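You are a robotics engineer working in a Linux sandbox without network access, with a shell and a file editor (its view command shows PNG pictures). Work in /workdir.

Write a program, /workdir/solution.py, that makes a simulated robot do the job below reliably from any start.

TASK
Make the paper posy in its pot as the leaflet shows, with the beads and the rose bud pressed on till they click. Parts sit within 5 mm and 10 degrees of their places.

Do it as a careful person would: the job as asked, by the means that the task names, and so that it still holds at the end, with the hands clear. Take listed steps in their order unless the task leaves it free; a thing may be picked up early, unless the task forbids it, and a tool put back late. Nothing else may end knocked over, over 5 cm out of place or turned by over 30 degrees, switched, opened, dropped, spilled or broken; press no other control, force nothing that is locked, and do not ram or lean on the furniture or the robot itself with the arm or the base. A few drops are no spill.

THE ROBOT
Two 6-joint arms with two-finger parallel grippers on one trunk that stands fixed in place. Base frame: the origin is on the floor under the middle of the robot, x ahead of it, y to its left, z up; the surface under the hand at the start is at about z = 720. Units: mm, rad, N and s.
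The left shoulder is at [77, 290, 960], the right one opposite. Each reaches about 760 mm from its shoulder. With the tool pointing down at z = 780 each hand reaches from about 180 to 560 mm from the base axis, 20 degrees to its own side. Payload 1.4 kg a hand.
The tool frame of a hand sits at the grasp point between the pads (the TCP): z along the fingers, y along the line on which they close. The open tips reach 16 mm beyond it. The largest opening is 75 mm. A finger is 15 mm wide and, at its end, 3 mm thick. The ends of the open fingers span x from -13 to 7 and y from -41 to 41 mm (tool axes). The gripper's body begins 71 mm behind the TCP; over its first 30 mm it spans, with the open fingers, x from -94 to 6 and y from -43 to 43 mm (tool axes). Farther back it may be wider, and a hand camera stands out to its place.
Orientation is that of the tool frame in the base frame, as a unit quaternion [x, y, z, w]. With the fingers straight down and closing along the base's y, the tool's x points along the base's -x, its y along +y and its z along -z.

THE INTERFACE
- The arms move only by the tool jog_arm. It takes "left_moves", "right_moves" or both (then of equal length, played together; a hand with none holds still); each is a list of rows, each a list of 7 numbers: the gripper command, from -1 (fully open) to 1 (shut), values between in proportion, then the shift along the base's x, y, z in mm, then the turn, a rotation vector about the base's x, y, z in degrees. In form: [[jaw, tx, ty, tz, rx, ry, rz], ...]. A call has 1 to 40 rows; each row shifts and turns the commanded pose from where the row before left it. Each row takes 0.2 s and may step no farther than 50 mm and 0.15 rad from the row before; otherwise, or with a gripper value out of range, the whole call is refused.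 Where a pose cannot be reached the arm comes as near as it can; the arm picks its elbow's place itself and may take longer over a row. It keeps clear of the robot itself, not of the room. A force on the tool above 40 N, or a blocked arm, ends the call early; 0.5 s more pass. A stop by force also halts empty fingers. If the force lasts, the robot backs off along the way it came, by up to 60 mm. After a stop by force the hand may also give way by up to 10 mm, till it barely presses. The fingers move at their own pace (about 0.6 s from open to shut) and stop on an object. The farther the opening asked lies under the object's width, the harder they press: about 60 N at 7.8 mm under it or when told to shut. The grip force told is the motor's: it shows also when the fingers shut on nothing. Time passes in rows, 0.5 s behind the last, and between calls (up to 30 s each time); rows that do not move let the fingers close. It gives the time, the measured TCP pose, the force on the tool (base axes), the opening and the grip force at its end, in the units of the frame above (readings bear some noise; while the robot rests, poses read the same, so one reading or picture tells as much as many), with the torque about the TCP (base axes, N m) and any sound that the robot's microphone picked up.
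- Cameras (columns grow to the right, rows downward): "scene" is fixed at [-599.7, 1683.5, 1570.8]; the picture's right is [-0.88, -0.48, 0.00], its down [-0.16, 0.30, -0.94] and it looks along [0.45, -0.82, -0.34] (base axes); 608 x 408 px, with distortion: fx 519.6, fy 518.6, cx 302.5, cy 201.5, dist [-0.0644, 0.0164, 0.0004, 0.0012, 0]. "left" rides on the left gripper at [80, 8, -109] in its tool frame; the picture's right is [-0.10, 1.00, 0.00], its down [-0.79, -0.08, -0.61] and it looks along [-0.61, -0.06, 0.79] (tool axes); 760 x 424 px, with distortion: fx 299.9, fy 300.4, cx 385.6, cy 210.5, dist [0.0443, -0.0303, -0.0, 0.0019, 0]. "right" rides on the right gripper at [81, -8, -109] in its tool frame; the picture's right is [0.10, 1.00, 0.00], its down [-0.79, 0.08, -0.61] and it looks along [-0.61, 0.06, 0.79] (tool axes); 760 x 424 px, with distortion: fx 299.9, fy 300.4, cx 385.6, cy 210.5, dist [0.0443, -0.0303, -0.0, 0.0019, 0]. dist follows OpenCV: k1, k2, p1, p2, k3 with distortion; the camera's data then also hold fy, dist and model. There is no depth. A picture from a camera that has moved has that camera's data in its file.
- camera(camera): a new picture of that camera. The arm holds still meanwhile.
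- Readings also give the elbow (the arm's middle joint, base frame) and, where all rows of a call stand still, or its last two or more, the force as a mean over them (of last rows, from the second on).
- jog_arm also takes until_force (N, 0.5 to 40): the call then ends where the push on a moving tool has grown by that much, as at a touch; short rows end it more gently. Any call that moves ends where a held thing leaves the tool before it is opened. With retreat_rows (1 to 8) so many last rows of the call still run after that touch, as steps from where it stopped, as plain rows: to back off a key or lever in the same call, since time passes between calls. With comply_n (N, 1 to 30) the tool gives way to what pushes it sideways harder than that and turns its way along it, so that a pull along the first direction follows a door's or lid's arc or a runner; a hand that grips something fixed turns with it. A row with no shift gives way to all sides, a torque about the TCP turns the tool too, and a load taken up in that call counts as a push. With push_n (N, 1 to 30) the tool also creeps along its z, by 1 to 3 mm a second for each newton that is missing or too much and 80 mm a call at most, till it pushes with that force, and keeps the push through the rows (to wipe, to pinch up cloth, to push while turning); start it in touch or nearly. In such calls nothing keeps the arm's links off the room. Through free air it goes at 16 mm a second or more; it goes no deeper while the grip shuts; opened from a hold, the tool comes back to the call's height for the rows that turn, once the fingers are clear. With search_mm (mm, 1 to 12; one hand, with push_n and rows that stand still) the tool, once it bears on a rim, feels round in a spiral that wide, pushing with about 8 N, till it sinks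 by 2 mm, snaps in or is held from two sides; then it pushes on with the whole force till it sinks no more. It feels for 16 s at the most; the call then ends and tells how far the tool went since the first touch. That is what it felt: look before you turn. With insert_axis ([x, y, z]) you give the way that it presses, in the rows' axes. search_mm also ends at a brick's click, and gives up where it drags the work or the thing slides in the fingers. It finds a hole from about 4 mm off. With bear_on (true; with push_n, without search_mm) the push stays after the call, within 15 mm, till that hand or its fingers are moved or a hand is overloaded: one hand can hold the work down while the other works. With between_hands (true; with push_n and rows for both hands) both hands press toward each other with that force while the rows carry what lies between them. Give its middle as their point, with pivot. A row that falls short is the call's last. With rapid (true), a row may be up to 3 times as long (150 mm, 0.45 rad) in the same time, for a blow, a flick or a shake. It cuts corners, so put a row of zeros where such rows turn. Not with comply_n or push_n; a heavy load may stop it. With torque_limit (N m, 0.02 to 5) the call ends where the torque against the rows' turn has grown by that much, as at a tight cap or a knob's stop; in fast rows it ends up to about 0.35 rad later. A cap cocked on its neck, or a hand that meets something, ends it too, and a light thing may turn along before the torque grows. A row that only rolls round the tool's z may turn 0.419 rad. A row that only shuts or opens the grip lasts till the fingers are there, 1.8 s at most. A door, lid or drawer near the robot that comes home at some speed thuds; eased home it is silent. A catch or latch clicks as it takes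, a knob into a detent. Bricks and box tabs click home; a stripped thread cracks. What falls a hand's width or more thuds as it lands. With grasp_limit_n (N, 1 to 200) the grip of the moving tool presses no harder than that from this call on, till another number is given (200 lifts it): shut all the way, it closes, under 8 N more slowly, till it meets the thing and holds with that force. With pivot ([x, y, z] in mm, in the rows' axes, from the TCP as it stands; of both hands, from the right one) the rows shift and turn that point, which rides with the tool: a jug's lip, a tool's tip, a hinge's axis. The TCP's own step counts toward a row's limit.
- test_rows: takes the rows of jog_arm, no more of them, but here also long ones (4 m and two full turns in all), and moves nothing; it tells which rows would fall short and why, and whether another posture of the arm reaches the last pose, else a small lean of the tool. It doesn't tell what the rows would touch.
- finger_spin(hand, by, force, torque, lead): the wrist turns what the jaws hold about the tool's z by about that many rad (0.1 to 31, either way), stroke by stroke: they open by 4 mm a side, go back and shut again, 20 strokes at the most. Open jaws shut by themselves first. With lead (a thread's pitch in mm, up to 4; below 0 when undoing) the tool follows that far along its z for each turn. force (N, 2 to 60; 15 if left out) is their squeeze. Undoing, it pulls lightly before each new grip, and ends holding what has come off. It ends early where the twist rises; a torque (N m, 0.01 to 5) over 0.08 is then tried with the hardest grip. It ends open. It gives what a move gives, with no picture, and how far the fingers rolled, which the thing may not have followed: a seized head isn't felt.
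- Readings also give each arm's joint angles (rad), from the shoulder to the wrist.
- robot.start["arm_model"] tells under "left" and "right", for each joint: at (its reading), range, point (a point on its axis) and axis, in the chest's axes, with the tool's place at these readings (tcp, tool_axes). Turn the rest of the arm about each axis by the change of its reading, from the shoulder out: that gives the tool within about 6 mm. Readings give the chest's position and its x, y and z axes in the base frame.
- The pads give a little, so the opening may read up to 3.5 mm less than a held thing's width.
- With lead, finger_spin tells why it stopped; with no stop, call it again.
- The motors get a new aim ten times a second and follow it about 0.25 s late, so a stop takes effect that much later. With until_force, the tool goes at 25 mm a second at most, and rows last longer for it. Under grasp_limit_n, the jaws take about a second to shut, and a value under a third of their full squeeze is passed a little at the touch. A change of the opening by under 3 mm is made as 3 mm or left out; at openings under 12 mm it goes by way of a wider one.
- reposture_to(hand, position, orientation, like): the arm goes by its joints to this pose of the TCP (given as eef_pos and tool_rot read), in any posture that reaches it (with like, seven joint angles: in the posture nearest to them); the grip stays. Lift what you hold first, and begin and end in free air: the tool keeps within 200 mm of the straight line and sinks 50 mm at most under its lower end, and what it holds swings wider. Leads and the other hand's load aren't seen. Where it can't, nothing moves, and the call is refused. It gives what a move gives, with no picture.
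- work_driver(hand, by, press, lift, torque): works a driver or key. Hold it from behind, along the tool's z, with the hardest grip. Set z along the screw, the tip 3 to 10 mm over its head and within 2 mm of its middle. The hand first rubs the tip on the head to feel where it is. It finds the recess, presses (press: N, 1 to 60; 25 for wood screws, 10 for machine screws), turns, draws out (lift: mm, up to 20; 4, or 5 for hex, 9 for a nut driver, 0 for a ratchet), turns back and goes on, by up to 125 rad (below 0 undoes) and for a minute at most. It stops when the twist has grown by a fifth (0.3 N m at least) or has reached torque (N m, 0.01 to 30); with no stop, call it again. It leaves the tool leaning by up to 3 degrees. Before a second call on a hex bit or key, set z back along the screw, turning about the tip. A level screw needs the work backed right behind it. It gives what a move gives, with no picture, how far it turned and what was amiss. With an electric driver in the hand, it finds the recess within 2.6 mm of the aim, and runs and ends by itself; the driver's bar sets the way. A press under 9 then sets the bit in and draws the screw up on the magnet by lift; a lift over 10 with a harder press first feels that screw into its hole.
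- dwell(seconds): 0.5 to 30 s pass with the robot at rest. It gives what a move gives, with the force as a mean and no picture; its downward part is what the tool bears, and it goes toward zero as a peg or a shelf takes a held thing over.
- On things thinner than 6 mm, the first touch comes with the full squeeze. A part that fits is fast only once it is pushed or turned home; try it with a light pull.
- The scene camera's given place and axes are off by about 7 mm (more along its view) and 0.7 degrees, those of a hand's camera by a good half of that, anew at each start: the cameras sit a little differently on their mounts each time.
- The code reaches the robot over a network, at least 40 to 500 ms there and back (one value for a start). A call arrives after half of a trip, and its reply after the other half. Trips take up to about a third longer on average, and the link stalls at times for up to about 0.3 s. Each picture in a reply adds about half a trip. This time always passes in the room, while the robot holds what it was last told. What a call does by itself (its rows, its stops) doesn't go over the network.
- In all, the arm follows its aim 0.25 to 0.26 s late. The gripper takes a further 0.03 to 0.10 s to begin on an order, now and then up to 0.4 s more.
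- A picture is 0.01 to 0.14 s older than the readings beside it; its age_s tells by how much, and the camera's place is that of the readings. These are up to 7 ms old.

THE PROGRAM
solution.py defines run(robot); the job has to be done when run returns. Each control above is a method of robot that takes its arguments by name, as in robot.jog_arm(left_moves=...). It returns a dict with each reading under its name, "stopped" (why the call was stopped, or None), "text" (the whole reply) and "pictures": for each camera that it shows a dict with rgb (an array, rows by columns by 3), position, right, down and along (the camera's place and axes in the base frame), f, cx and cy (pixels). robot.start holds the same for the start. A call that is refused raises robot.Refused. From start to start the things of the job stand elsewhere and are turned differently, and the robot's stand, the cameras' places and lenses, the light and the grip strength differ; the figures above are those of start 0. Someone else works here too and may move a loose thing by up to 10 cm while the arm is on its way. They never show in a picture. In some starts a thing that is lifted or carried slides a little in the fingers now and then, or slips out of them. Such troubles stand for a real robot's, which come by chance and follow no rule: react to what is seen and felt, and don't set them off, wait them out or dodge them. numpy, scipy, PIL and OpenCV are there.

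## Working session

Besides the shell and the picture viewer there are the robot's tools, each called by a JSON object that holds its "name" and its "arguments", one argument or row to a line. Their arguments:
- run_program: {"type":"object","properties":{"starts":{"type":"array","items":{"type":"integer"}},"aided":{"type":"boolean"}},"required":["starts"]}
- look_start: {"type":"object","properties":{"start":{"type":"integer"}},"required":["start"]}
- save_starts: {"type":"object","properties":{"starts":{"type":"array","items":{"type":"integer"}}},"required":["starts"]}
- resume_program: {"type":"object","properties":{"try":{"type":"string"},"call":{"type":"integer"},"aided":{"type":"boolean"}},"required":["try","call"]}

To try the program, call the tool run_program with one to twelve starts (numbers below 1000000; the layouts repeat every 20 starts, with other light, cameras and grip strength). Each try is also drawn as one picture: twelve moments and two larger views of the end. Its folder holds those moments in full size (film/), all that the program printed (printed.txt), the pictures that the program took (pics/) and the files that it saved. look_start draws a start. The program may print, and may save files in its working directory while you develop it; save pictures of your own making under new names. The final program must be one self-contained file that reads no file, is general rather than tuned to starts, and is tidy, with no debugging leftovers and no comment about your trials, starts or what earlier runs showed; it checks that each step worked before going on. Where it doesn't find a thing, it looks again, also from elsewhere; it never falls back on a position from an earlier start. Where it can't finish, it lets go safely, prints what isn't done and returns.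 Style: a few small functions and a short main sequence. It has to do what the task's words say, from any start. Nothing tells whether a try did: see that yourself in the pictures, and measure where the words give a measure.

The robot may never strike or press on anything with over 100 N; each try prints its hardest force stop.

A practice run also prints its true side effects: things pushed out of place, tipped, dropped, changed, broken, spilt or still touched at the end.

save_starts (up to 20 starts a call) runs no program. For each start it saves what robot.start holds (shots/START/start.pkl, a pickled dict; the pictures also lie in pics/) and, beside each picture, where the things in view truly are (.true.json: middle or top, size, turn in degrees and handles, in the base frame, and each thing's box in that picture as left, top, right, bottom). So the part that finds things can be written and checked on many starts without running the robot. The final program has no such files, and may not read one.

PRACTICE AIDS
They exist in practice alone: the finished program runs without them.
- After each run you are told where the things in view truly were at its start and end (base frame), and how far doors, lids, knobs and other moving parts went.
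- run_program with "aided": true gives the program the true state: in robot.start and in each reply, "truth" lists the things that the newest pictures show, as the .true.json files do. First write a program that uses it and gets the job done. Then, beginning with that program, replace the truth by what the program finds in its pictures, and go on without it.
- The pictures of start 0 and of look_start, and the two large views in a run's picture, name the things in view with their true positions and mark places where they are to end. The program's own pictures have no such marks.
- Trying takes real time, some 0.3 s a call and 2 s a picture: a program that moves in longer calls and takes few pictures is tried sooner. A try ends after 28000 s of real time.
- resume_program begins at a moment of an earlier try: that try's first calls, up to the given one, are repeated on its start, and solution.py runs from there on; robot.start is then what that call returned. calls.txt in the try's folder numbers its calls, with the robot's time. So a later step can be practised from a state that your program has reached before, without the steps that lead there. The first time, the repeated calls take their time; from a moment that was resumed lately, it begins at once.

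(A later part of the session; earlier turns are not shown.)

```bash
cd /workdir && cat dev/src/i_work.py
```

```text
# ---------------------------------------------------------------- going and looking

def travel(scene, arm, goal, effort=500):
    """Moves the arm to a posture if there is a clear way, and tells whether there was."""
    path = route(scene.space(other=scene.robot.other(arm)), arm, goal, effort) if arm.slack(goal) > 0 else None
    if path is not None:
        arm.bias = arm.bias * (0.5 if arm.push.any() else 0)
        scene.robot.follow(arm, path, rest=2)
        arm.take_bearings()
    return path is not None


def go(scene, arm, goal):
    """Moves the arm to a posture; the other one goes home first if it is in the way."""
    other = scene.robot.other(arm)
    if not travel(scene, arm, goal, 100):
        if not parked(other):
            travel(scene, other, home(other))
        if not travel(scene, arm, goal, 1500):
            raise Trouble(f"there is no clear way for the {arm.name} arm")


def parked(arm):
    return abs(arm.joints - home(arm)).max() < 0.1


def park(scene, arm):
    if not parked(arm):
        go(scene, arm, home(arm))


def spread(scene, arm, width):
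    """Sets the opening of an empty hand; at home if the fingers would come near something where they are."""
    if abs(width - arm.opening) > 2:
        space = scene.space()
        if min(space.gap(arm, arm.joints, opening)[0] for opening in np.linspace(arm.opening, width, 6)) < 8:
            park(scene, arm)
    scene.robot.open(arm, width)


def move_to_view(scene, arm, options):
    for joints in options[:40:2]:
        with contextlib.suppress(Trouble):
            if travel(scene, arm, joints, 120):
                return
    raise Trouble("there is no place to look from")


def overlook(scene, point, views, distances=(260, 330, 420)):
    """A view of a point from above, by a free hand and from another side than these views."""
    taken = np.array([unit(view.eye - point) for view in views if view.holds(view.project(point))] + [-Z])

    def cost(directions):
        return 4 * np.maximum((directions @ taken.T).max(1) - 0.75, 0) / 0.25 + 2 * abs(directions[:, 2] - 0.85)

    arm = min((arm for arm in scene.robot.arms if arm.held is None), key=lambda arm: distance_from(arm, point))
    park(scene, scene.robot.other(arm))
    spread(scene, arm, 75)
    options = plan_view(scene, arm, [point + 10 * Z], cost, distances=distances)
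    lowest = scene.bench[2, 3] + (100 if scene.pot.pose is not None else 240)
    move_to_view(scene, arm, options[arm.tool_at(options)[:, 2, 3] > lowest])
    return scene.robot.look(arm)


def seek(scene, thing, views=()):
    """Looks for a thing from new places: round where it last was, then all over the table."""
    if thing not in scene.loose:
        raise Trouble(f"a {thing.name} has gone from its place")
    views, new = list(views), []
    spots = list(scene.spots(thing, views, 2)) if views else [(inverse(scene.bench) @ thing.last)[:2, 3]] * 3
    for spot in spots + LOOKOUTS:
        try:
            new.append(overlook(scene, carry(scene.bench, [*spot, 0]), new))
        except Trouble:
            continue
        if len(views + new) > 1 and scene.find(thing, views + new):
            shot("found", scene, new[-2:], [thing], thing.centre)
            return
    raise Trouble(f"the {thing.name} isn't to be found")


LOOKOUTS = [(70, -300), (-130, -300), (70, 0), (70, 250), (-130, 220), (-130, -40), (190, -310), (190, 300)]


def confirm(scene, thing, views, twists, label=""):
    """Fits the thing to the views; it is in doubt if they should show it there and don't."""
    before, local = thing.pose, thing.local
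    support = scene.search(thing, views, twists, 0.33, least=SURE)
    note(label, thing.name, support, twist_between(before, thing.pose) / IN_DEGREES, "" if thing.shown else "HIDDEN")
    shot(label, scene, views, [thing], thing.centre)
    if support < 0.2 and thing.shown:
        doubt(scene, thing, local)


def doubt(scene, thing, local):
    """Takes back the fit of a thing that isn't seen; one that lay on the table counts as lost."""
    thing.local, thing.doubts = local, thing.doubts + 1
    if thing.parent is scene.racks and thing in scene.loose:
        thing.lose()
    raise Trouble(f"the {thing.name} isn't where it should be")


def look_again(scene, thing):
    """Checks from two other sides whether a part is still in its rack or in the posy."""
    views = []
    for _ in range(2):
        views.append(overlook(scene, thing.centre, views, (170, 220, 280)))
        check_pot(scene, views[-1])
    support = scene.search(thing, views, HEIGHTS, 0.33, least=SURE)
    note("again", thing.name, support)
    shot("again", scene, views, [thing], thing.centre)
    thing.doubts = 0
    if support < 0.15 and thing.shown:
        thing.lose()


def check_pot(scene, view):
    if best_views([view], carry(scene.pot.pose, 30 * Z), 1):
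        confirm(scene, scene.pot, [view], SHIFTS, "pot")


def offsets(*ranges):
    """All twists with these values (mm and degrees), the smallest first."""
    twists = grid_of(*ranges).reshape(-1, 6)
    return twists[np.argsort(np.linalg.norm(twists, axis=1))]


STILL = (0,)
SHIFTS = offsets((-6, 0, 6), (-6, 0, 6), STILL, STILL, STILL, STILL)
SLIDES = np.r_[offsets((-7, 0, 7), STILL, (-5, 0, 5), STILL, (-12, 0, 12), STILL),
               offsets(STILL, STILL, STILL, STILL, (-48, -36, -24, 24, 36, 48), STILL)]
SLIPS = offsets(STILL, STILL, (-4, 0, 4), STILL, STILL, STILL)
SWAYS = offsets(STILL, STILL, STILL, (-2, 0, 2), (-2, 0, 2), STILL)
HEIGHTS = offsets(STILL, STILL, (0, 4, 8, 13), STILL, STILL, STILL)


# ---------------------------------------------------------------- taking and setting down

HELD_GIVE, SOFT_GIVE, BALL_GIVE = (1.2, 0.3, 1.2, 0.4, 4, 1), (1.2, 0.6, 1.2, 3, 4, 4), (1.2, 0.3, 1.2, 0, 0, 0)
SEATED_GIVE = (0.3, 0.3, 0.4, 1.5, 1.5, 2)
POT_WEIGHT = 7


def grips(arm, grip):
    """Whether the fingers stand as far apart as the part is wide."""
    return max(0.3 * grip.width, grip.width - (0.45 * grip.width if grip.soft else 4.5)) < arm.opening < grip.width + 2.5


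def sight(scene, thing, view, label=""):
    """Corrects the pose of a thing that is about to be taken; a part of the posy goes by its neighbours too."""
    if thing not in scene.pot.family()[1:]:
        return confirm(scene, thing, [view], SHIFTS if thing in scene.loose else SHIFTS[:1], label)
    check_pot(scene, view)
    things = [scene.pot, *(thing if thing.parent is scene.pot else thing.parent).family()]
    scene.search(things[1], [view], SWAYS, 0.3, things[2:])
    supports = scene.refine(things, [view])
    note(label, np.round(supports, 2))
    shot(label, scene, [view], things, thing.centre)
    if supports[things.index(thing)] < 0.08 and thing.shown:
        doubt(scene, thing, thing.local)


def take(scene, thing, plan):
    """Grips the thing after a close look at it."""
    robot, arm, way = scene.robot, plan.arm, plan.grip.ways(scene.way_to(thing), thing.pose @ plan.hold)
    park(scene, robot.other(arm))
    spread(scene, arm, plan.opening)
    go(scene, arm, arm.reach(pose(way * plan.grip.lengths[-1]) @ thing.pose @ plan.hold))
    sight(scene, thing, robot.look(arm), "seen")
    robot.settle(arm, pose(way * 14) @ thing.pose @ plan.hold, 1.5)
    sight(scene, thing, robot.look(arm), "close")
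    tool = thing.pose @ plan.hold
    miss = robot.settle(arm, tool, 0.9)
    robot.shut(arm, plan.grip.force)
    note("gripped", miss, arm.opening, twist_between(tool, arm.tool)[:3])
    if not grips(arm, plan.grip):
        if thing.parent is scene.racks and thing in scene.loose:
            thing.lose()
        raise Trouble(f"the fingers missed the {thing.name}")
    thing.last = thing.pose
    off = (carry(inverse(arm.tool), carry(tool, 12 * Z)) - 12 * Z) * [1, 0, 1]
    give = SOFT_GIVE if plan.grip.soft else BALL_GIVE if thing.form is BEAD else HELD_GIVE
    thing.attach(arm, arm.tool @ pose(off) @ inverse(plan.hold), give, arm.tool @ shift(z=10))
    arm.held, arm.grip = thing, plan.grip
    if plan.grip.soft:
        thing.shape = thing.form.squashed(plan.hold[:3, 1], min((arm.opening + 0.3) / plan.grip.width, 1))
        thing.forms.append(thing.shape)


def lift(scene, arm, step):
    arm.push = scene.bench[:3, 2] * POT_WEIGHT * (arm.held is scene.pot)
    scene.robot.settle(arm, pose(step) @ arm.tool, 4)
    note("lifted", arm.opening)
    if arm.held.form is not LEAF:
        confirm(scene, arm.held, [scene.robot.look(arm)], SLIDES, "lifted")


def let_go(scene, arm, way, length, spare=3):
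    """Opens the fingers a little and draws them off along the way."""
    arm.held = None
    scene.robot.open(arm, arm.grip.width + spare)
    scene.robot.follow(arm, straight(arm, arm.tool, pose(way * length) @ arm.tool), rest=2)


def set_down(scene, arm, goal, height):
    robot, thing, up = scene.robot, arm.held, scene.bench[:3, 2]
    go(scene, arm, arm.reach(pose(up * height) @ goal @ inverse(thing.local)))
    local = thing.local
    with contextlib.suppress(Trouble):
        confirm(scene, thing, [robot.look(arm)], SLIDES, "carried")
    tool = goal @ inverse(local if thing.has_turned(local) else thing.local)
    robot.settle(arm, pose(up * 5) @ tool, 2)
    if arm.push.any():
        robot.follow(arm, straight(arm, arm.tool, tool, 2))
        arm.push, arm.bias = np.zeros(3), np.zeros(6)
    robot.settle(arm, tool, 1.5, tries=2)
    scene.lay(thing, goal)
    let_go(scene, arm, arm.grip.ways(up, arm.tool), arm.grip.lengths[-1], 9)
    confirm(scene, thing, [robot.look(arm)], SHIFTS, "set down")


def fetch(scene, thing, plan, height=LIFT):
    if plan.arm.held is not thing:
        way = plan.grip.ways(scene.way_to(thing), thing.pose @ plan.hold)
        take(scene, thing, plan)
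        lift(scene, plan.arm, way * min(height, plan.grip.lengths[-1]))


def shift_to(scene, thing, plan):
    if plan is None:
        raise Trouble(f"there is no way to move the {thing.name}")
    note("===== move", thing.name, plan.arm.name, plan.merit, plan.goal[:2, 3])
    height = 16 if np.linalg.norm((plan.goal - thing.pose)[:3, 3]) < 25 else LIFT
    fetch(scene, thing, plan, height)
    set_down(scene, plan.arm, plan.goal, height)


def drag(scene, thing):
    """Slides a flat part out of a place where it can't be gripped."""
    robot, up, (arm, tool, step) = scene.robot, scene.bench[:3, 2], plan_drag(scene, thing)
    note("===== drag", thing.name, arm.name, step)
    hold = inverse(thing.pose) @ tool
    park(scene, robot.other(arm))
    spread(scene, arm, 0)
    robot.shut(arm, 20)
    go(scene, arm, arm.reach(pose(up * 25) @ tool))
    confirm(scene, thing, [robot.look(arm)], SHIFTS, "seen")
    tool = thing.pose @ hold
    robot.settle(arm, pose(up * 4) @ tool, 1.2)
    arm.push = -4 * up
    robot.follow(arm, straight(arm, arm.tool, tool, 2), rest=2)
    robot.follow(arm, straight(arm, tool, pose(step) @ tool, 2))
    note("dragged", twist_between(pose(step) @ tool, arm.tool)[:3], arm.force)
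    arm.push = np.zeros(3)
    scene.lay(thing, pose(step) @ thing.pose)
    robot.follow(arm, straight(arm, arm.tool, pose(up * 25) @ arm.tool), rest=2)
    thing.lose()


def relay(scene, thing, onward=None):
    """Brings a loose part to a better place on the table."""
    plan = plan_relay(scene, thing, onward)
    if plan is None and isinstance(thing.parent, Arm):
        thing.local = thing.first
        plan = plan_relay(scene, thing)
    if plan is None and thing.form in (CALYX, FLOWER) and thing.parent is scene.racks:
        drag(scene, thing)
    else:
        shift_to(scene, thing, plan)


# ---------------------------------------------------------------- fitting

def press(robot, arm, tool, axis):
    """Goes on to the pose, pushing harder and harder against the axis, till it clicks or the hand strays."""
    clicks = robot.clicks
    for force in range(3, 34, 3):
        off = (arm.tool - tool)[:3, 3]
        if robot.clicks > clicks or off @ axis < -3 - 0.15 * force or np.linalg.norm(np.cross(off, axis)) > 4 + 0.15 * force:
            break
        arm.push = -axis * force
        robot.follow(arm, [arm.reach(pose(max(off @ axis - 3, 0) * axis) @ tool)], rest=2)
        note("press", force, arm.force @ axis, arm.force, twist_between(tool, arm.tool)[:3] @ axis, twist_between(tool, arm.tool)[:3], robot.clicks - clicks)
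    arm.push = np.zeros(3)
    robot.follow(arm, [arm.reach(pose(max((arm.tool - tool)[:3, 3] @ axis, 0) * axis) @ tool)], rest=2)


class Fitting:
    """One hand brings a part to its seat while the other one's camera watches from the side."""

    def __init__(self, scene, arm, seat, goal):
        self.scene, self.robot, self.thing, self.seat, self.arm = scene, scene.robot, arm.held, seat, arm
        goal = inverse(seat.pose) @ goal
        self.drop, self.spin, self.hold, self.clicks = goal[2, 3], pose(axes=goal[:3, :3]), arm.held.local, scene.robot.clicks
        self.aim = (0, 0)

    @property
    def axis(self):
        return self.seat.pose[:3, 2]

    @property
    def height(self):
        return self.seat.offset(self.thing)[1]

    def tool_for(self, height, x=0.0, y=0.0):
        return self.seat.pose @ shift(*self.aim) @ shift(x, y, height) @ self.spin @ inverse(self.thing.local)

    def watch(self):
        scene, seat, other = self.scene, self.seat, self.robot.other(self.arm)
        tools = np.array([self.tool_for(height) for height in (seat.entry, self.drop, self.drop + 45)])
        mouth = carry(seat.pose, seat.entry * Z)
        own = unit(np.cross(self.axis, (tools[0] @ self.arm.mount)[:3, 3] - mouth))

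        def cost(directions):
            return 3 * abs(directions @ self.axis - 0.3) + 8 * (1 - abs(directions @ own)) ** 2

        spread(scene, other, 75)
        marks = [mouth + self.axis, mouth + 6 * self.axis]
        move_to_view(scene, other, plan_view(scene, other, marks, cost, [self.thing, *self.hosts()], self.arm.reach(tools)))

    def hosts(self):
        """The pot, and the stem with what is on it."""
        host = self.seat.host
        on_it = [thing for thing in self.scene.placed([self.thing]) if thing.parent is host is not self.scene.pot]
        return list(dict.fromkeys([self.scene.pot, host, *on_it]))

    def measure(self, label=""):
        scene, thing, seat = self.scene, self.thing, self.seat
        views = own, side = self.robot.look(self.arm), self.robot.look(self.robot.other(self.arm))
        scene.pot.local = inverse(scene.bench) @ pose(scene.misplacement(own, self.hosts(), [2.5, 2.5, 1])) @ scene.pot.pose
        moved = scene.misplacement(side, self.hosts(), [3, 3, 3])
        side.camera, side.jaws = pose(-moved) @ side.camera, side.jaws - moved
        own.give, side.give = 0.3, 1.2
        if seat.host is scene.long_stem:
            scene.search(seat.host, views, SWAYS, 0.33, self.hosts()[2:])
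        local, held = thing.local, thing.parent is self.arm
        buried = held and seat.clicks and self.height < seat.entry - 1.4
        if held and not buried:
            scene.search(thing, views, SLIDES, 0.4, least=0.36)
        if not buried:
            scene.search(thing, views, SLIPS if held else HEIGHTS, least=SURE)
        things = [*self.hosts(), thing]
        supports = scene.refine(things, views)
        note(label, np.round(supports, 2), (inverse(seat.pose) @ thing.pose)[:3, 3] - seat.entry * Z, "lean", seat.offset(thing)[2],
             "pot", scene.pot.pose[:3, 3], "side", moved, "in hand", twist_between(thing.first, thing.local) / IN_DEGREES if thing.parent is self.arm else "")
        shot(label, scene, views, things, carry(seat.pose, seat.entry * Z))
        if max(supports[:-1]) < 0.2:
            doubt(scene, scene.pot, scene.pot.local)
        if supports[-1] < 0.17 and thing.shown and not buried:
            doubt(scene, thing, local)
        if held and thing.has_turned(self.hold):
            raise Trouble(f"the {thing.name} has turned in the fingers")

    def hover(self, height, tolerance):
        across = np.diag([1, 1, 0.3]) @ self.seat.pose[:3, :3].T
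        return self.robot.settle(self.arm, self.tool_for(height), tolerance, self.thing.local[:3, 3], across)

    def advance(self):
        """Goes on by a step so short that it presses only lightly where it is blocked."""
        goal = self.tool_for(max(min(self.height, self.seat.entry) - 3, self.drop))
        self.robot.follow(self.arm, straight(self.arm, self.arm.tool, goal, 1.5))
        note("  advanced", (inverse(self.seat.pose) @ self.thing.pose)[:3, 3] - self.seat.entry * Z, self.arm.force)

    def rub(self, radius):
        angles = np.arange(16) * np.pi / 4
        ring = radius * np.minimum(np.sin(angles / 4) * 2, 1) * np.array([np.cos(angles), np.sin(angles)])
        self.arm.push = -2.5 * self.axis
        self.robot.follow(self.arm, self.arm.reach(np.array([self.tool_for(self.seat.entry - 1, *xy) for xy in ring.T])))
        self.arm.push = np.zeros(3)
        note("  rubbed", (inverse(self.seat.pose) @ self.thing.pose)[:3, 3] - self.seat.entry * Z, self.arm.force)

    def feed(self):
        """Feeds the part in; where a firmly held one bears on the rim, it is rubbed round on it."""
        self.advance()
        for radius in (0, 0.9, 1.6, 0):
            if self.height < self.seat.entry - 3:
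                break
            if radius and self.height > self.seat.entry - 1.4 and not self.arm.grip.soft:
                self.rub(radius)
            self.advance()

    def enter(self):
        entry = self.seat.entry
        go(self.scene, self.arm, self.arm.reach(self.tool_for(entry + 20)))
        check_pot(self.scene, self.robot.look(self.arm))
        self.watch()
        self.measure("above")
        for self.aim in [(0, 0), (0, 0), (1.2, 0), (-1.2, 0), (0, 1.2), (0, -1.2)]:
            self.hover(entry + 3, 0.8)
            self.measure("near")
            note("  hover", self.hover(entry + 1.5, 0.45))
            self.feed()
            self.measure("fed")
            aside, height, _ = self.seat.offset(self.thing)
            if height < entry - 2 and aside < 2:
                self.aim = (0, 0)
                return
            self.hover(entry + 6, 2)
        raise Trouble(f"the {self.thing.name} doesn't go in")

    def lower(self):
        self.robot.settle(self.arm, self.tool_for(self.drop), 1.5, self.thing.local[:3, 3], self.axis[None], 2)
        note("down", (inverse(self.seat.pose) @ self.thing.pose)[:3, 3], self.arm.force)

    def press(self):
        with contextlib.suppress(Trouble):
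            press(self.robot, self.arm, self.tool_for(0), self.axis)
        self.arm.push = np.zeros(3)
        self.seat.clicked = self.robot.clicks > self.clicks

    def leave(self):
        scene, thing, seat = self.scene, self.thing, self.seat
        fingertips = carry(inverse(seat.pose), carry(self.arm.tool, 15 * Z))[2]
        thing.attach(seat.host, seat.pose if thing.form in (SHORT_STEM, LONG_STEM) else seat.pose @ self.spin, (0.6, 0.6, 3, 3, 3, 10))
        let_go(scene, self.arm, self.axis, max(self.drop + thing.height - fingertips + 14, 30))
        self.measure("released")
        thing.attach(seat.host, thing.pose, SEATED_GIVE)


def fit_on(scene, thing, seat, plan):
    note("===== fit", thing.name, plan.arm.name, plan.merit, "tilt", angle_between(plan.hold[:3, 2], -Z), "drop", (inverse(seat.pose) @ plan.goal)[2, 3])
    fetch(scene, thing, plan)
    fitting = Fitting(scene, plan.arm, seat, plan.goal)
    fitting.enter()
    (fitting.press if thing.form is BEAD else fitting.lower)()
    fitting.leave()


def put_back(scene, arm):
    """Stands a held leaf or stem in its rack again, by feel."""
    thing, seat = arm.held, Seat(scene.racks, inverse(scene.bench) @ arm.held.last, 21)
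    fitting = Fitting(scene, arm, seat, seat.goals(1)[0])
    note("===== put back", thing.name)
    park(scene, scene.robot.other(arm))
    go(scene, arm, arm.reach(fitting.tool_for(LIFT)))
    for _ in range(5):
        fitting.hover(seat.entry + 2, 0.5)
        fitting.feed()
        if fitting.height < seat.entry - 3:
            fitting.lower()
            thing.attach(scene.racks, seat.pose, RACKED_GIVE)
            return let_go(scene, arm, fitting.axis, LIFT + 15)
    raise Trouble(f"the {thing.name} doesn't go back into its rack")


def bring_home(scene, thing, seat):
    """Takes hold of a part that is on its way in already, and pushes it home or presses it on."""
    grip = BUD_FROM_ABOVE if thing is scene.bud else GRIPS[thing.form]
    goal = max(seat.goals(0 if seat.clicks else seat.drops[-1] / 2), key=lambda goal: goal[:3, 0] @ thing.pose[:3, 0])
    plan = plan_move(scene, thing, goal[None], seat.pose[:3, 2], (8, 20), grip)
    if plan is None:
        raise Trouble(f"there is no way to bring the {thing.name} home")
    note("===== bring home", thing.name, plan.arm.name, plan.merit, "tilt", angle_between(plan.hold[:3, 2], -Z), plan.opening)
    take(scene, thing, plan)
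    fitting = Fitting(scene, plan.arm, seat, plan.goal)
    fitting.watch()
    (fitting.press if seat.clicks else fitting.lower)()
    fitting.leave()
```

```bash
cd /workdir && cat dev/src/j_job.py
```

```text
# ---------------------------------------------------------------- the job

def steps_of(scene):
    """The leaflet's steps in their order: for each, the parts and their seats."""
    def socket(mouth, spins=ANY_TURN):
        return Seat(scene.pot, mouth @ shift(z=-22), 22, spins=spins)

    def pin(stem, height, drops, **more):
        return Seat(stem, shift(z=height), stem.height - height, drops, **more)

    rose = zip([scene.calyx, *scene.cups], (102, 105.5, 109.5, 113.5), ((2, 5, 8), (2, 5, 8), (11, 13), (10, 11)))
    return [(scene.leaves, [socket(mouth, (0, 180)) for mouth in FLAT_SOCKETS]),
            (scene.stems, [socket(mouth) for mouth in ROUND_SOCKETS]),
            (scene.flowers, [pin(stem, 75, (1.5, 3, 5), spins=range(0, 360, 60)) for stem in scene.stems]),
            (scene.beads, [pin(stem, 80, (1,), clicks=True) for stem in scene.stems]),
            ([scene.long_stem], [socket(MIDDLE_SOCKET)]),
            *[([thing], [pin(scene.long_stem, height, drops)]) for thing, height, drops in rose],
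            ([scene.bud], [pin(scene.long_stem, 117.5, (8, 9), clicks=True)])]


def rehearse(scene, steps):
    """Seats the parts in thought, and tells whether the hands can do that."""
    for things, seats in steps:
        loose = things[0] in scene.loose
        for thing, seat, plan in [(*pair, None) for pair in zip(things, seats)] if loose else pair_off(scene, things, seats):
            plan = plan or loose and plan_free_fit(scene, thing, seat) or None
            note("    rehearse", thing.name, merit_of(plan), plan and plan.arm.name)
            if merit_of(plan) < 9:
                return False
            thing.attach(seat.host, seat.pose)
    return True


def choose_pot_place(scene, steps):
    """Where the pot is to stand: near the robot, with a round socket facing the right arm."""
    places, room = room_on_table(scene, scene.loose)
    spots, right, left = places[:, :3, 3], *scene.robot.arms
    crowd = sum(1 - ramp(np.linalg.norm((spots - thing.centre)[:, :2], axis=1), 90, 130) for thing in scene.loose[1:])
    costs = abs(distance_from(right, spots) - 380) + np.maximum(distance_from(left, spots) - 520, 0) + 20 * crowd
    costs += 2 * np.maximum(370 - spots[:, 0], 0) - np.minimum(room, 100)
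    for place in spread_out(places, np.where(room > 65, costs, np.inf), 25, 20):
        outward = inverse(scene.bench)[:3, :3] @ (place - foot_of(1))[:3, 3]
        place = place @ turn(Z * np.arctan2(outward[1], outward[0])) @ about(Z, 60)
        note("  pot place", place[:2, 3])
        with scene.imagined():
            for thing in scene.loose:
                thing.lose()
            scene.lay(scene.pot, place)
            for leaf, seat in zip(*steps[0]):
                leaf.attach(scene.pot, seat.pose)
            if rehearse(scene, steps[1:4]):
                return place
    raise Trouble("there is no place for the pot")


def recover(scene):
    """After trouble: notes what has slipped from the fingers, and draws the hands back."""
    robot = scene.robot
    for arm in robot.arms:
        thing = arm.held
        robot.jog(arm, [[arm.jaw, 0, 0, 0, 0, 0, 0]] * 5)
        if thing is not None and not grips(arm, arm.grip):
            thing.lose()
            arm.held = None
        if arm.held is not scene.pot:
            arm.push = np.zeros(3)
        if arm.held is None and arm.jaw > 0.99:
            robot.open(arm, min(arm.opening + 14, 75))
        if scene.space().gap(arm, arm.joints, arm.opening, arm.carried)[0] < 10:
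            back = arm.tool @ shift(z=-30) if arm.held is None else arm.tool @ pose(30 * arm.held.local[:3, 2])
            path = straight(arm, arm.tool, back)
            robot.follow(arm, [arm.joints, *path[arm.slack(path) > 0.05]])


def persist(scene, things, action):
    """Repeats an action till it tells that its work is done, finding first what is lost."""
    for _ in range(TRIES):
        for thing in [scene.pot, *things]:
            if thing.pose is None:
                seek(scene, thing)
        try:
            if action():
                return
        except Trouble as trouble:
            note("TROUBLE", trouble)
            with contextlib.suppress(Trouble):
                recover(scene)
    raise Trouble(f"the {things[0].name} isn't done after {TRIES} tries")


TRIES = 12


def make_room(scene, thing):
    """Moves a part that lies where the posy is to stand or would be shut in by it; tells whether it is clear."""
    spot = scene.pot_place[:3, 3]
    if np.linalg.norm((thing.centre - spot)[:2]) > POSY_RADIUS - 20 and thing.parent is scene.racks:
        return True
    relay(scene, thing)
    return False


def pot_stands_right(scene):
    twists = [twist_between(scene.pot.pose, scene.pot_place @ about(Z, angle)) / IN_DEGREES for angle in (0, 120, 240)]
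    return min(map(np.linalg.norm, twists)) < 15 and scene.pot.parent is scene.racks


def turn_pot(scene, thing, seat):
    """Stands the pot at its place, turned so that the part can be brought to this seat."""
    goals = []
    for angle in (0, 120, 240):
        with scene.imagined():
            scene.lay(scene.pot, scene.pot_place @ about(Z, angle))
            goals.append((merit_of(plan_fit(scene, thing, seat)), scene.pot.pose))
    best = max(merit for merit, _ in goals)
    goals = np.array([goal for merit, goal in goals if merit > min(best - 1, FAIR)])
    plan = plan_move(scene, scene.pot, goals, grip=easiest_grip(scene, scene.pot)[0])
    if plan is None and isinstance(thing.parent, Arm):
        put_back(scene, thing.parent)
    else:
        shift_to(scene, scene.pot, plan)


def seated(thing, seat):
    if thing.parent is not seat.host or thing.pose is None or thing.doubts:
        return False
    aside, height, lean = seat.offset(thing)
    return aside < 3 and abs(height) < 3 and lean < 8 and seat.clicked == seat.clicks


def bring_nearer(scene, thing, seat):
    """Fits a part that is on the table or in a hand, or does what has to come before that."""
    plan = plan_fit(scene, thing, seat)
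    if thing in scene.leaves and (merit_of(plan) < FAIR or not pot_stands_right(scene)):
        turn_pot(scene, thing, seat)
    elif thing in scene.loose and merit_of(plan) < min(10, merit_of(onward := plan_free_fit(scene, thing, seat)) - 3):
        relay(scene, thing, onward)
    elif plan is not None:
        fit_on(scene, thing, seat, plan)
    elif isinstance(thing.parent, Arm):
        put_back(scene, thing.parent)
    else:
        turn_pot(scene, thing, seat)


def seat_part(scene, thing, seat):
    """Does the next thing that brings the part to its seat, and tells whether it is there."""
    if thing.doubts and not isinstance(thing.parent, Arm):
        look_again(scene, thing)
    elif thing.doubts > 1:
        empty_hand(scene, thing.parent)
    elif thing.parent is seat.host:
        bring_home(scene, thing, seat)
    else:
        bring_nearer(scene, thing, seat)
    return seated(thing, seat)


def do_step(scene, things, seats):
    while left := [thing for thing in things if not any(seated(thing, seat) for seat in seats)]:
        checkpoint(scene)
        persist(scene, left, lambda: True)
        free = [seat for seat in seats if not any(seated(thing, seat) for thing in things)]
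        thing, seat, _ = pair_off(scene, left, free)[0]
        persist(scene, [thing], functools.partial(seat_part, scene, thing, seat))


def look_round(robot):
    """Calibrates the arms and finds everything."""
    views = survey(robot)
    scene = Scene(robot, views, calibrate(robot, views))
    for thing in [thing for thing in scene.loose if not scene.find(thing, views)]:
        seek(scene, thing, views)
    scene.level(views)
    return scene


def make_posy(scene):
    steps = scene.steps
    if not hasattr(scene, "pot_place"):
        scene.pot_place = choose_pot_place(scene, steps)
        checkpoint(scene)
    if len(scene.pot.family()) == 1:
        for thing in scene.loose[1:]:
            persist(scene, [thing], functools.partial(make_room, scene, thing))
    for things, seats in steps:
        do_step(scene, things, seats)


def empty_hand(scene, arm):
    if arm.held is scene.pot:
        set_down(scene, arm, scene.pot.last, LIFT)
    elif arm.held in scene.loose:
        relay(scene, arm.held)
    elif arm.held is not None:
        put_back(scene, arm)


def finish(scene):
    """Empties the hands, takes them out of the way and tells what isn't done."""
    for action, arm in itertools.product((empty_hand, empty_hand, park, park), scene.robot.arms):
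        with contextlib.suppress(Trouble):
            action(scene, arm)
    missing = [thing.name for things, seats in scene.steps for thing in things if not any(seated(thing, seat) for seat in seats)]
    print(f"Not in place: {', '.join(missing)}." if missing else "The posy is finished.")
```

```bash
cd /workdir && cat tools/sub.py && cat > /tmp/e1.py <<'EOF'
import sys; sys.path.insert(0, "/workdir/tools")
from sub import sub, between
import inspect; print(inspect.signature(sub), inspect.signature(between))
EOF
python /tmp/e1.py; cat tools/dry.py; python -c "import pyflakes" ; cat /tmp/dryA.txt /tmp/dryB.txt | cut -c1-200
```

```text
def sub(f,a,b,n=1):
    f='/workdir/dev/src/'+f if '/' not in f else f
    s=open(f).read();assert a in s,(f,a);open(f,'w').write(s.replace(a,b) if n==0 else s.replace(a,b,n))
def between(f,a,b,new):
    f='/workdir/dev/src/'+f if '/' not in f else f
    s=open(f).read();i=s.index(a);j=s.index(b,i) if b else len(s);open(f,'w').write(s[:i]+new+s[j:])
(f, a, b, n=1) (f, a, b, new)
# dry run of the whole job without pictures: dry.py [-v] starts (surveyed scenes) or run:call checkpoints
exec(open('/workdir/tools/lib.py').read())
VERB='-v' in sys.argv;LOGS=[];ROWS=[0];TRIES=4
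def note(*a):
    s=' '.join(str(np.round(x,1) if isinstance(x,(float,np.floating,np.ndarray)) else x) for x in a)
    if s.startswith(('=====','TROUBLE')):
        LOGS.append(s)
        if VERB: print(s,round(time.process_time()),flush=True)
def _follow(self,arm,path,rest=1):
    if (arm.slack(np.array(path))<0).any(): raise Trouble("can't reach that far")
    arm.play=0;arm.motors=arm.motors_for(path[-1]);ROWS[0]+=len(path)+rest+3
    for _ in range(3): arm.motors=arm.motors+path[-1]-arm.joints
Robot.follow=_follow;Robot.jog=lambda *a,**k:None;Robot.look=lambda *a:None
def _open(self,arm,w): arm.opening=w;arm.jaw=0
Robot.open=_open
_take=take
def take(scene,thing,plan):
    Robot.shut=lambda self,arm,f:setattr(arm,'opening',plan.grip.width*(0.83 if plan.grip.soft and thing.form is not CALYX else 1)-0.5)
    _take(scene,thing,plan);Robot.shut=lambda self,arm,f:setattr(arm,'opening',0)
Robot.shut=lambda self,arm,f:setattr(arm,'opening',0)
def confirm(*a): pass
Fitting.measure=lambda *a:None
def sight(*a): pass
def seek(sc,t,v=()): sc.lay(t,t.last)
def check_pot(*a): pass
def press(robot,arm,tool,axis): robot.follow(arm,[arm.reach(tool)]);robot.clicks+=1
for s in [a for a in sys.argv[1:] if a!='-v']:
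    if ':' in s:
        r,c=s.split(':');sc=load_ckpt(r,int(c) if c else min(int(f.split('_')[-1][:-4]) for f in glob.glob(f'/workdir/runs/{r}/ckpt/*')))
        if not c: del sc.pot_place
    else: robot,views,sc=load_scene(int(s))
    sc.steps=steps_of(sc);LOGS.clear();t=time.process_time();ROWS[0]=0
    try: make_posy(sc);res='DONE'
    except Trouble as e: res=f'FAIL {e}';dump_scene(sc,f'/tmp/fail{s}.pkl')
    low=[l[6:44] for l in LOGS if l.startswith('=====') and any(w.replace('.','').replace('-','').isdigit() and '.' in w and float(w)<11 for w in l.split('left' if ' left ' in l else 'right')[-1].split()[:1])]
    print(s,res,'cpu',round(time.process_time()-t),'rows s',ROWS[0]//5,'moves',sum('move' in l for l in LOGS),'low',low,sorted({l for l in LOGS if l.startswith('TROUBLE')}),flush=True)Traceback (most recent call last):
  File "<string>", line 1, in <module>
    import pyflakes
ModuleNotFoundError: No module named 'pyflakes'
```

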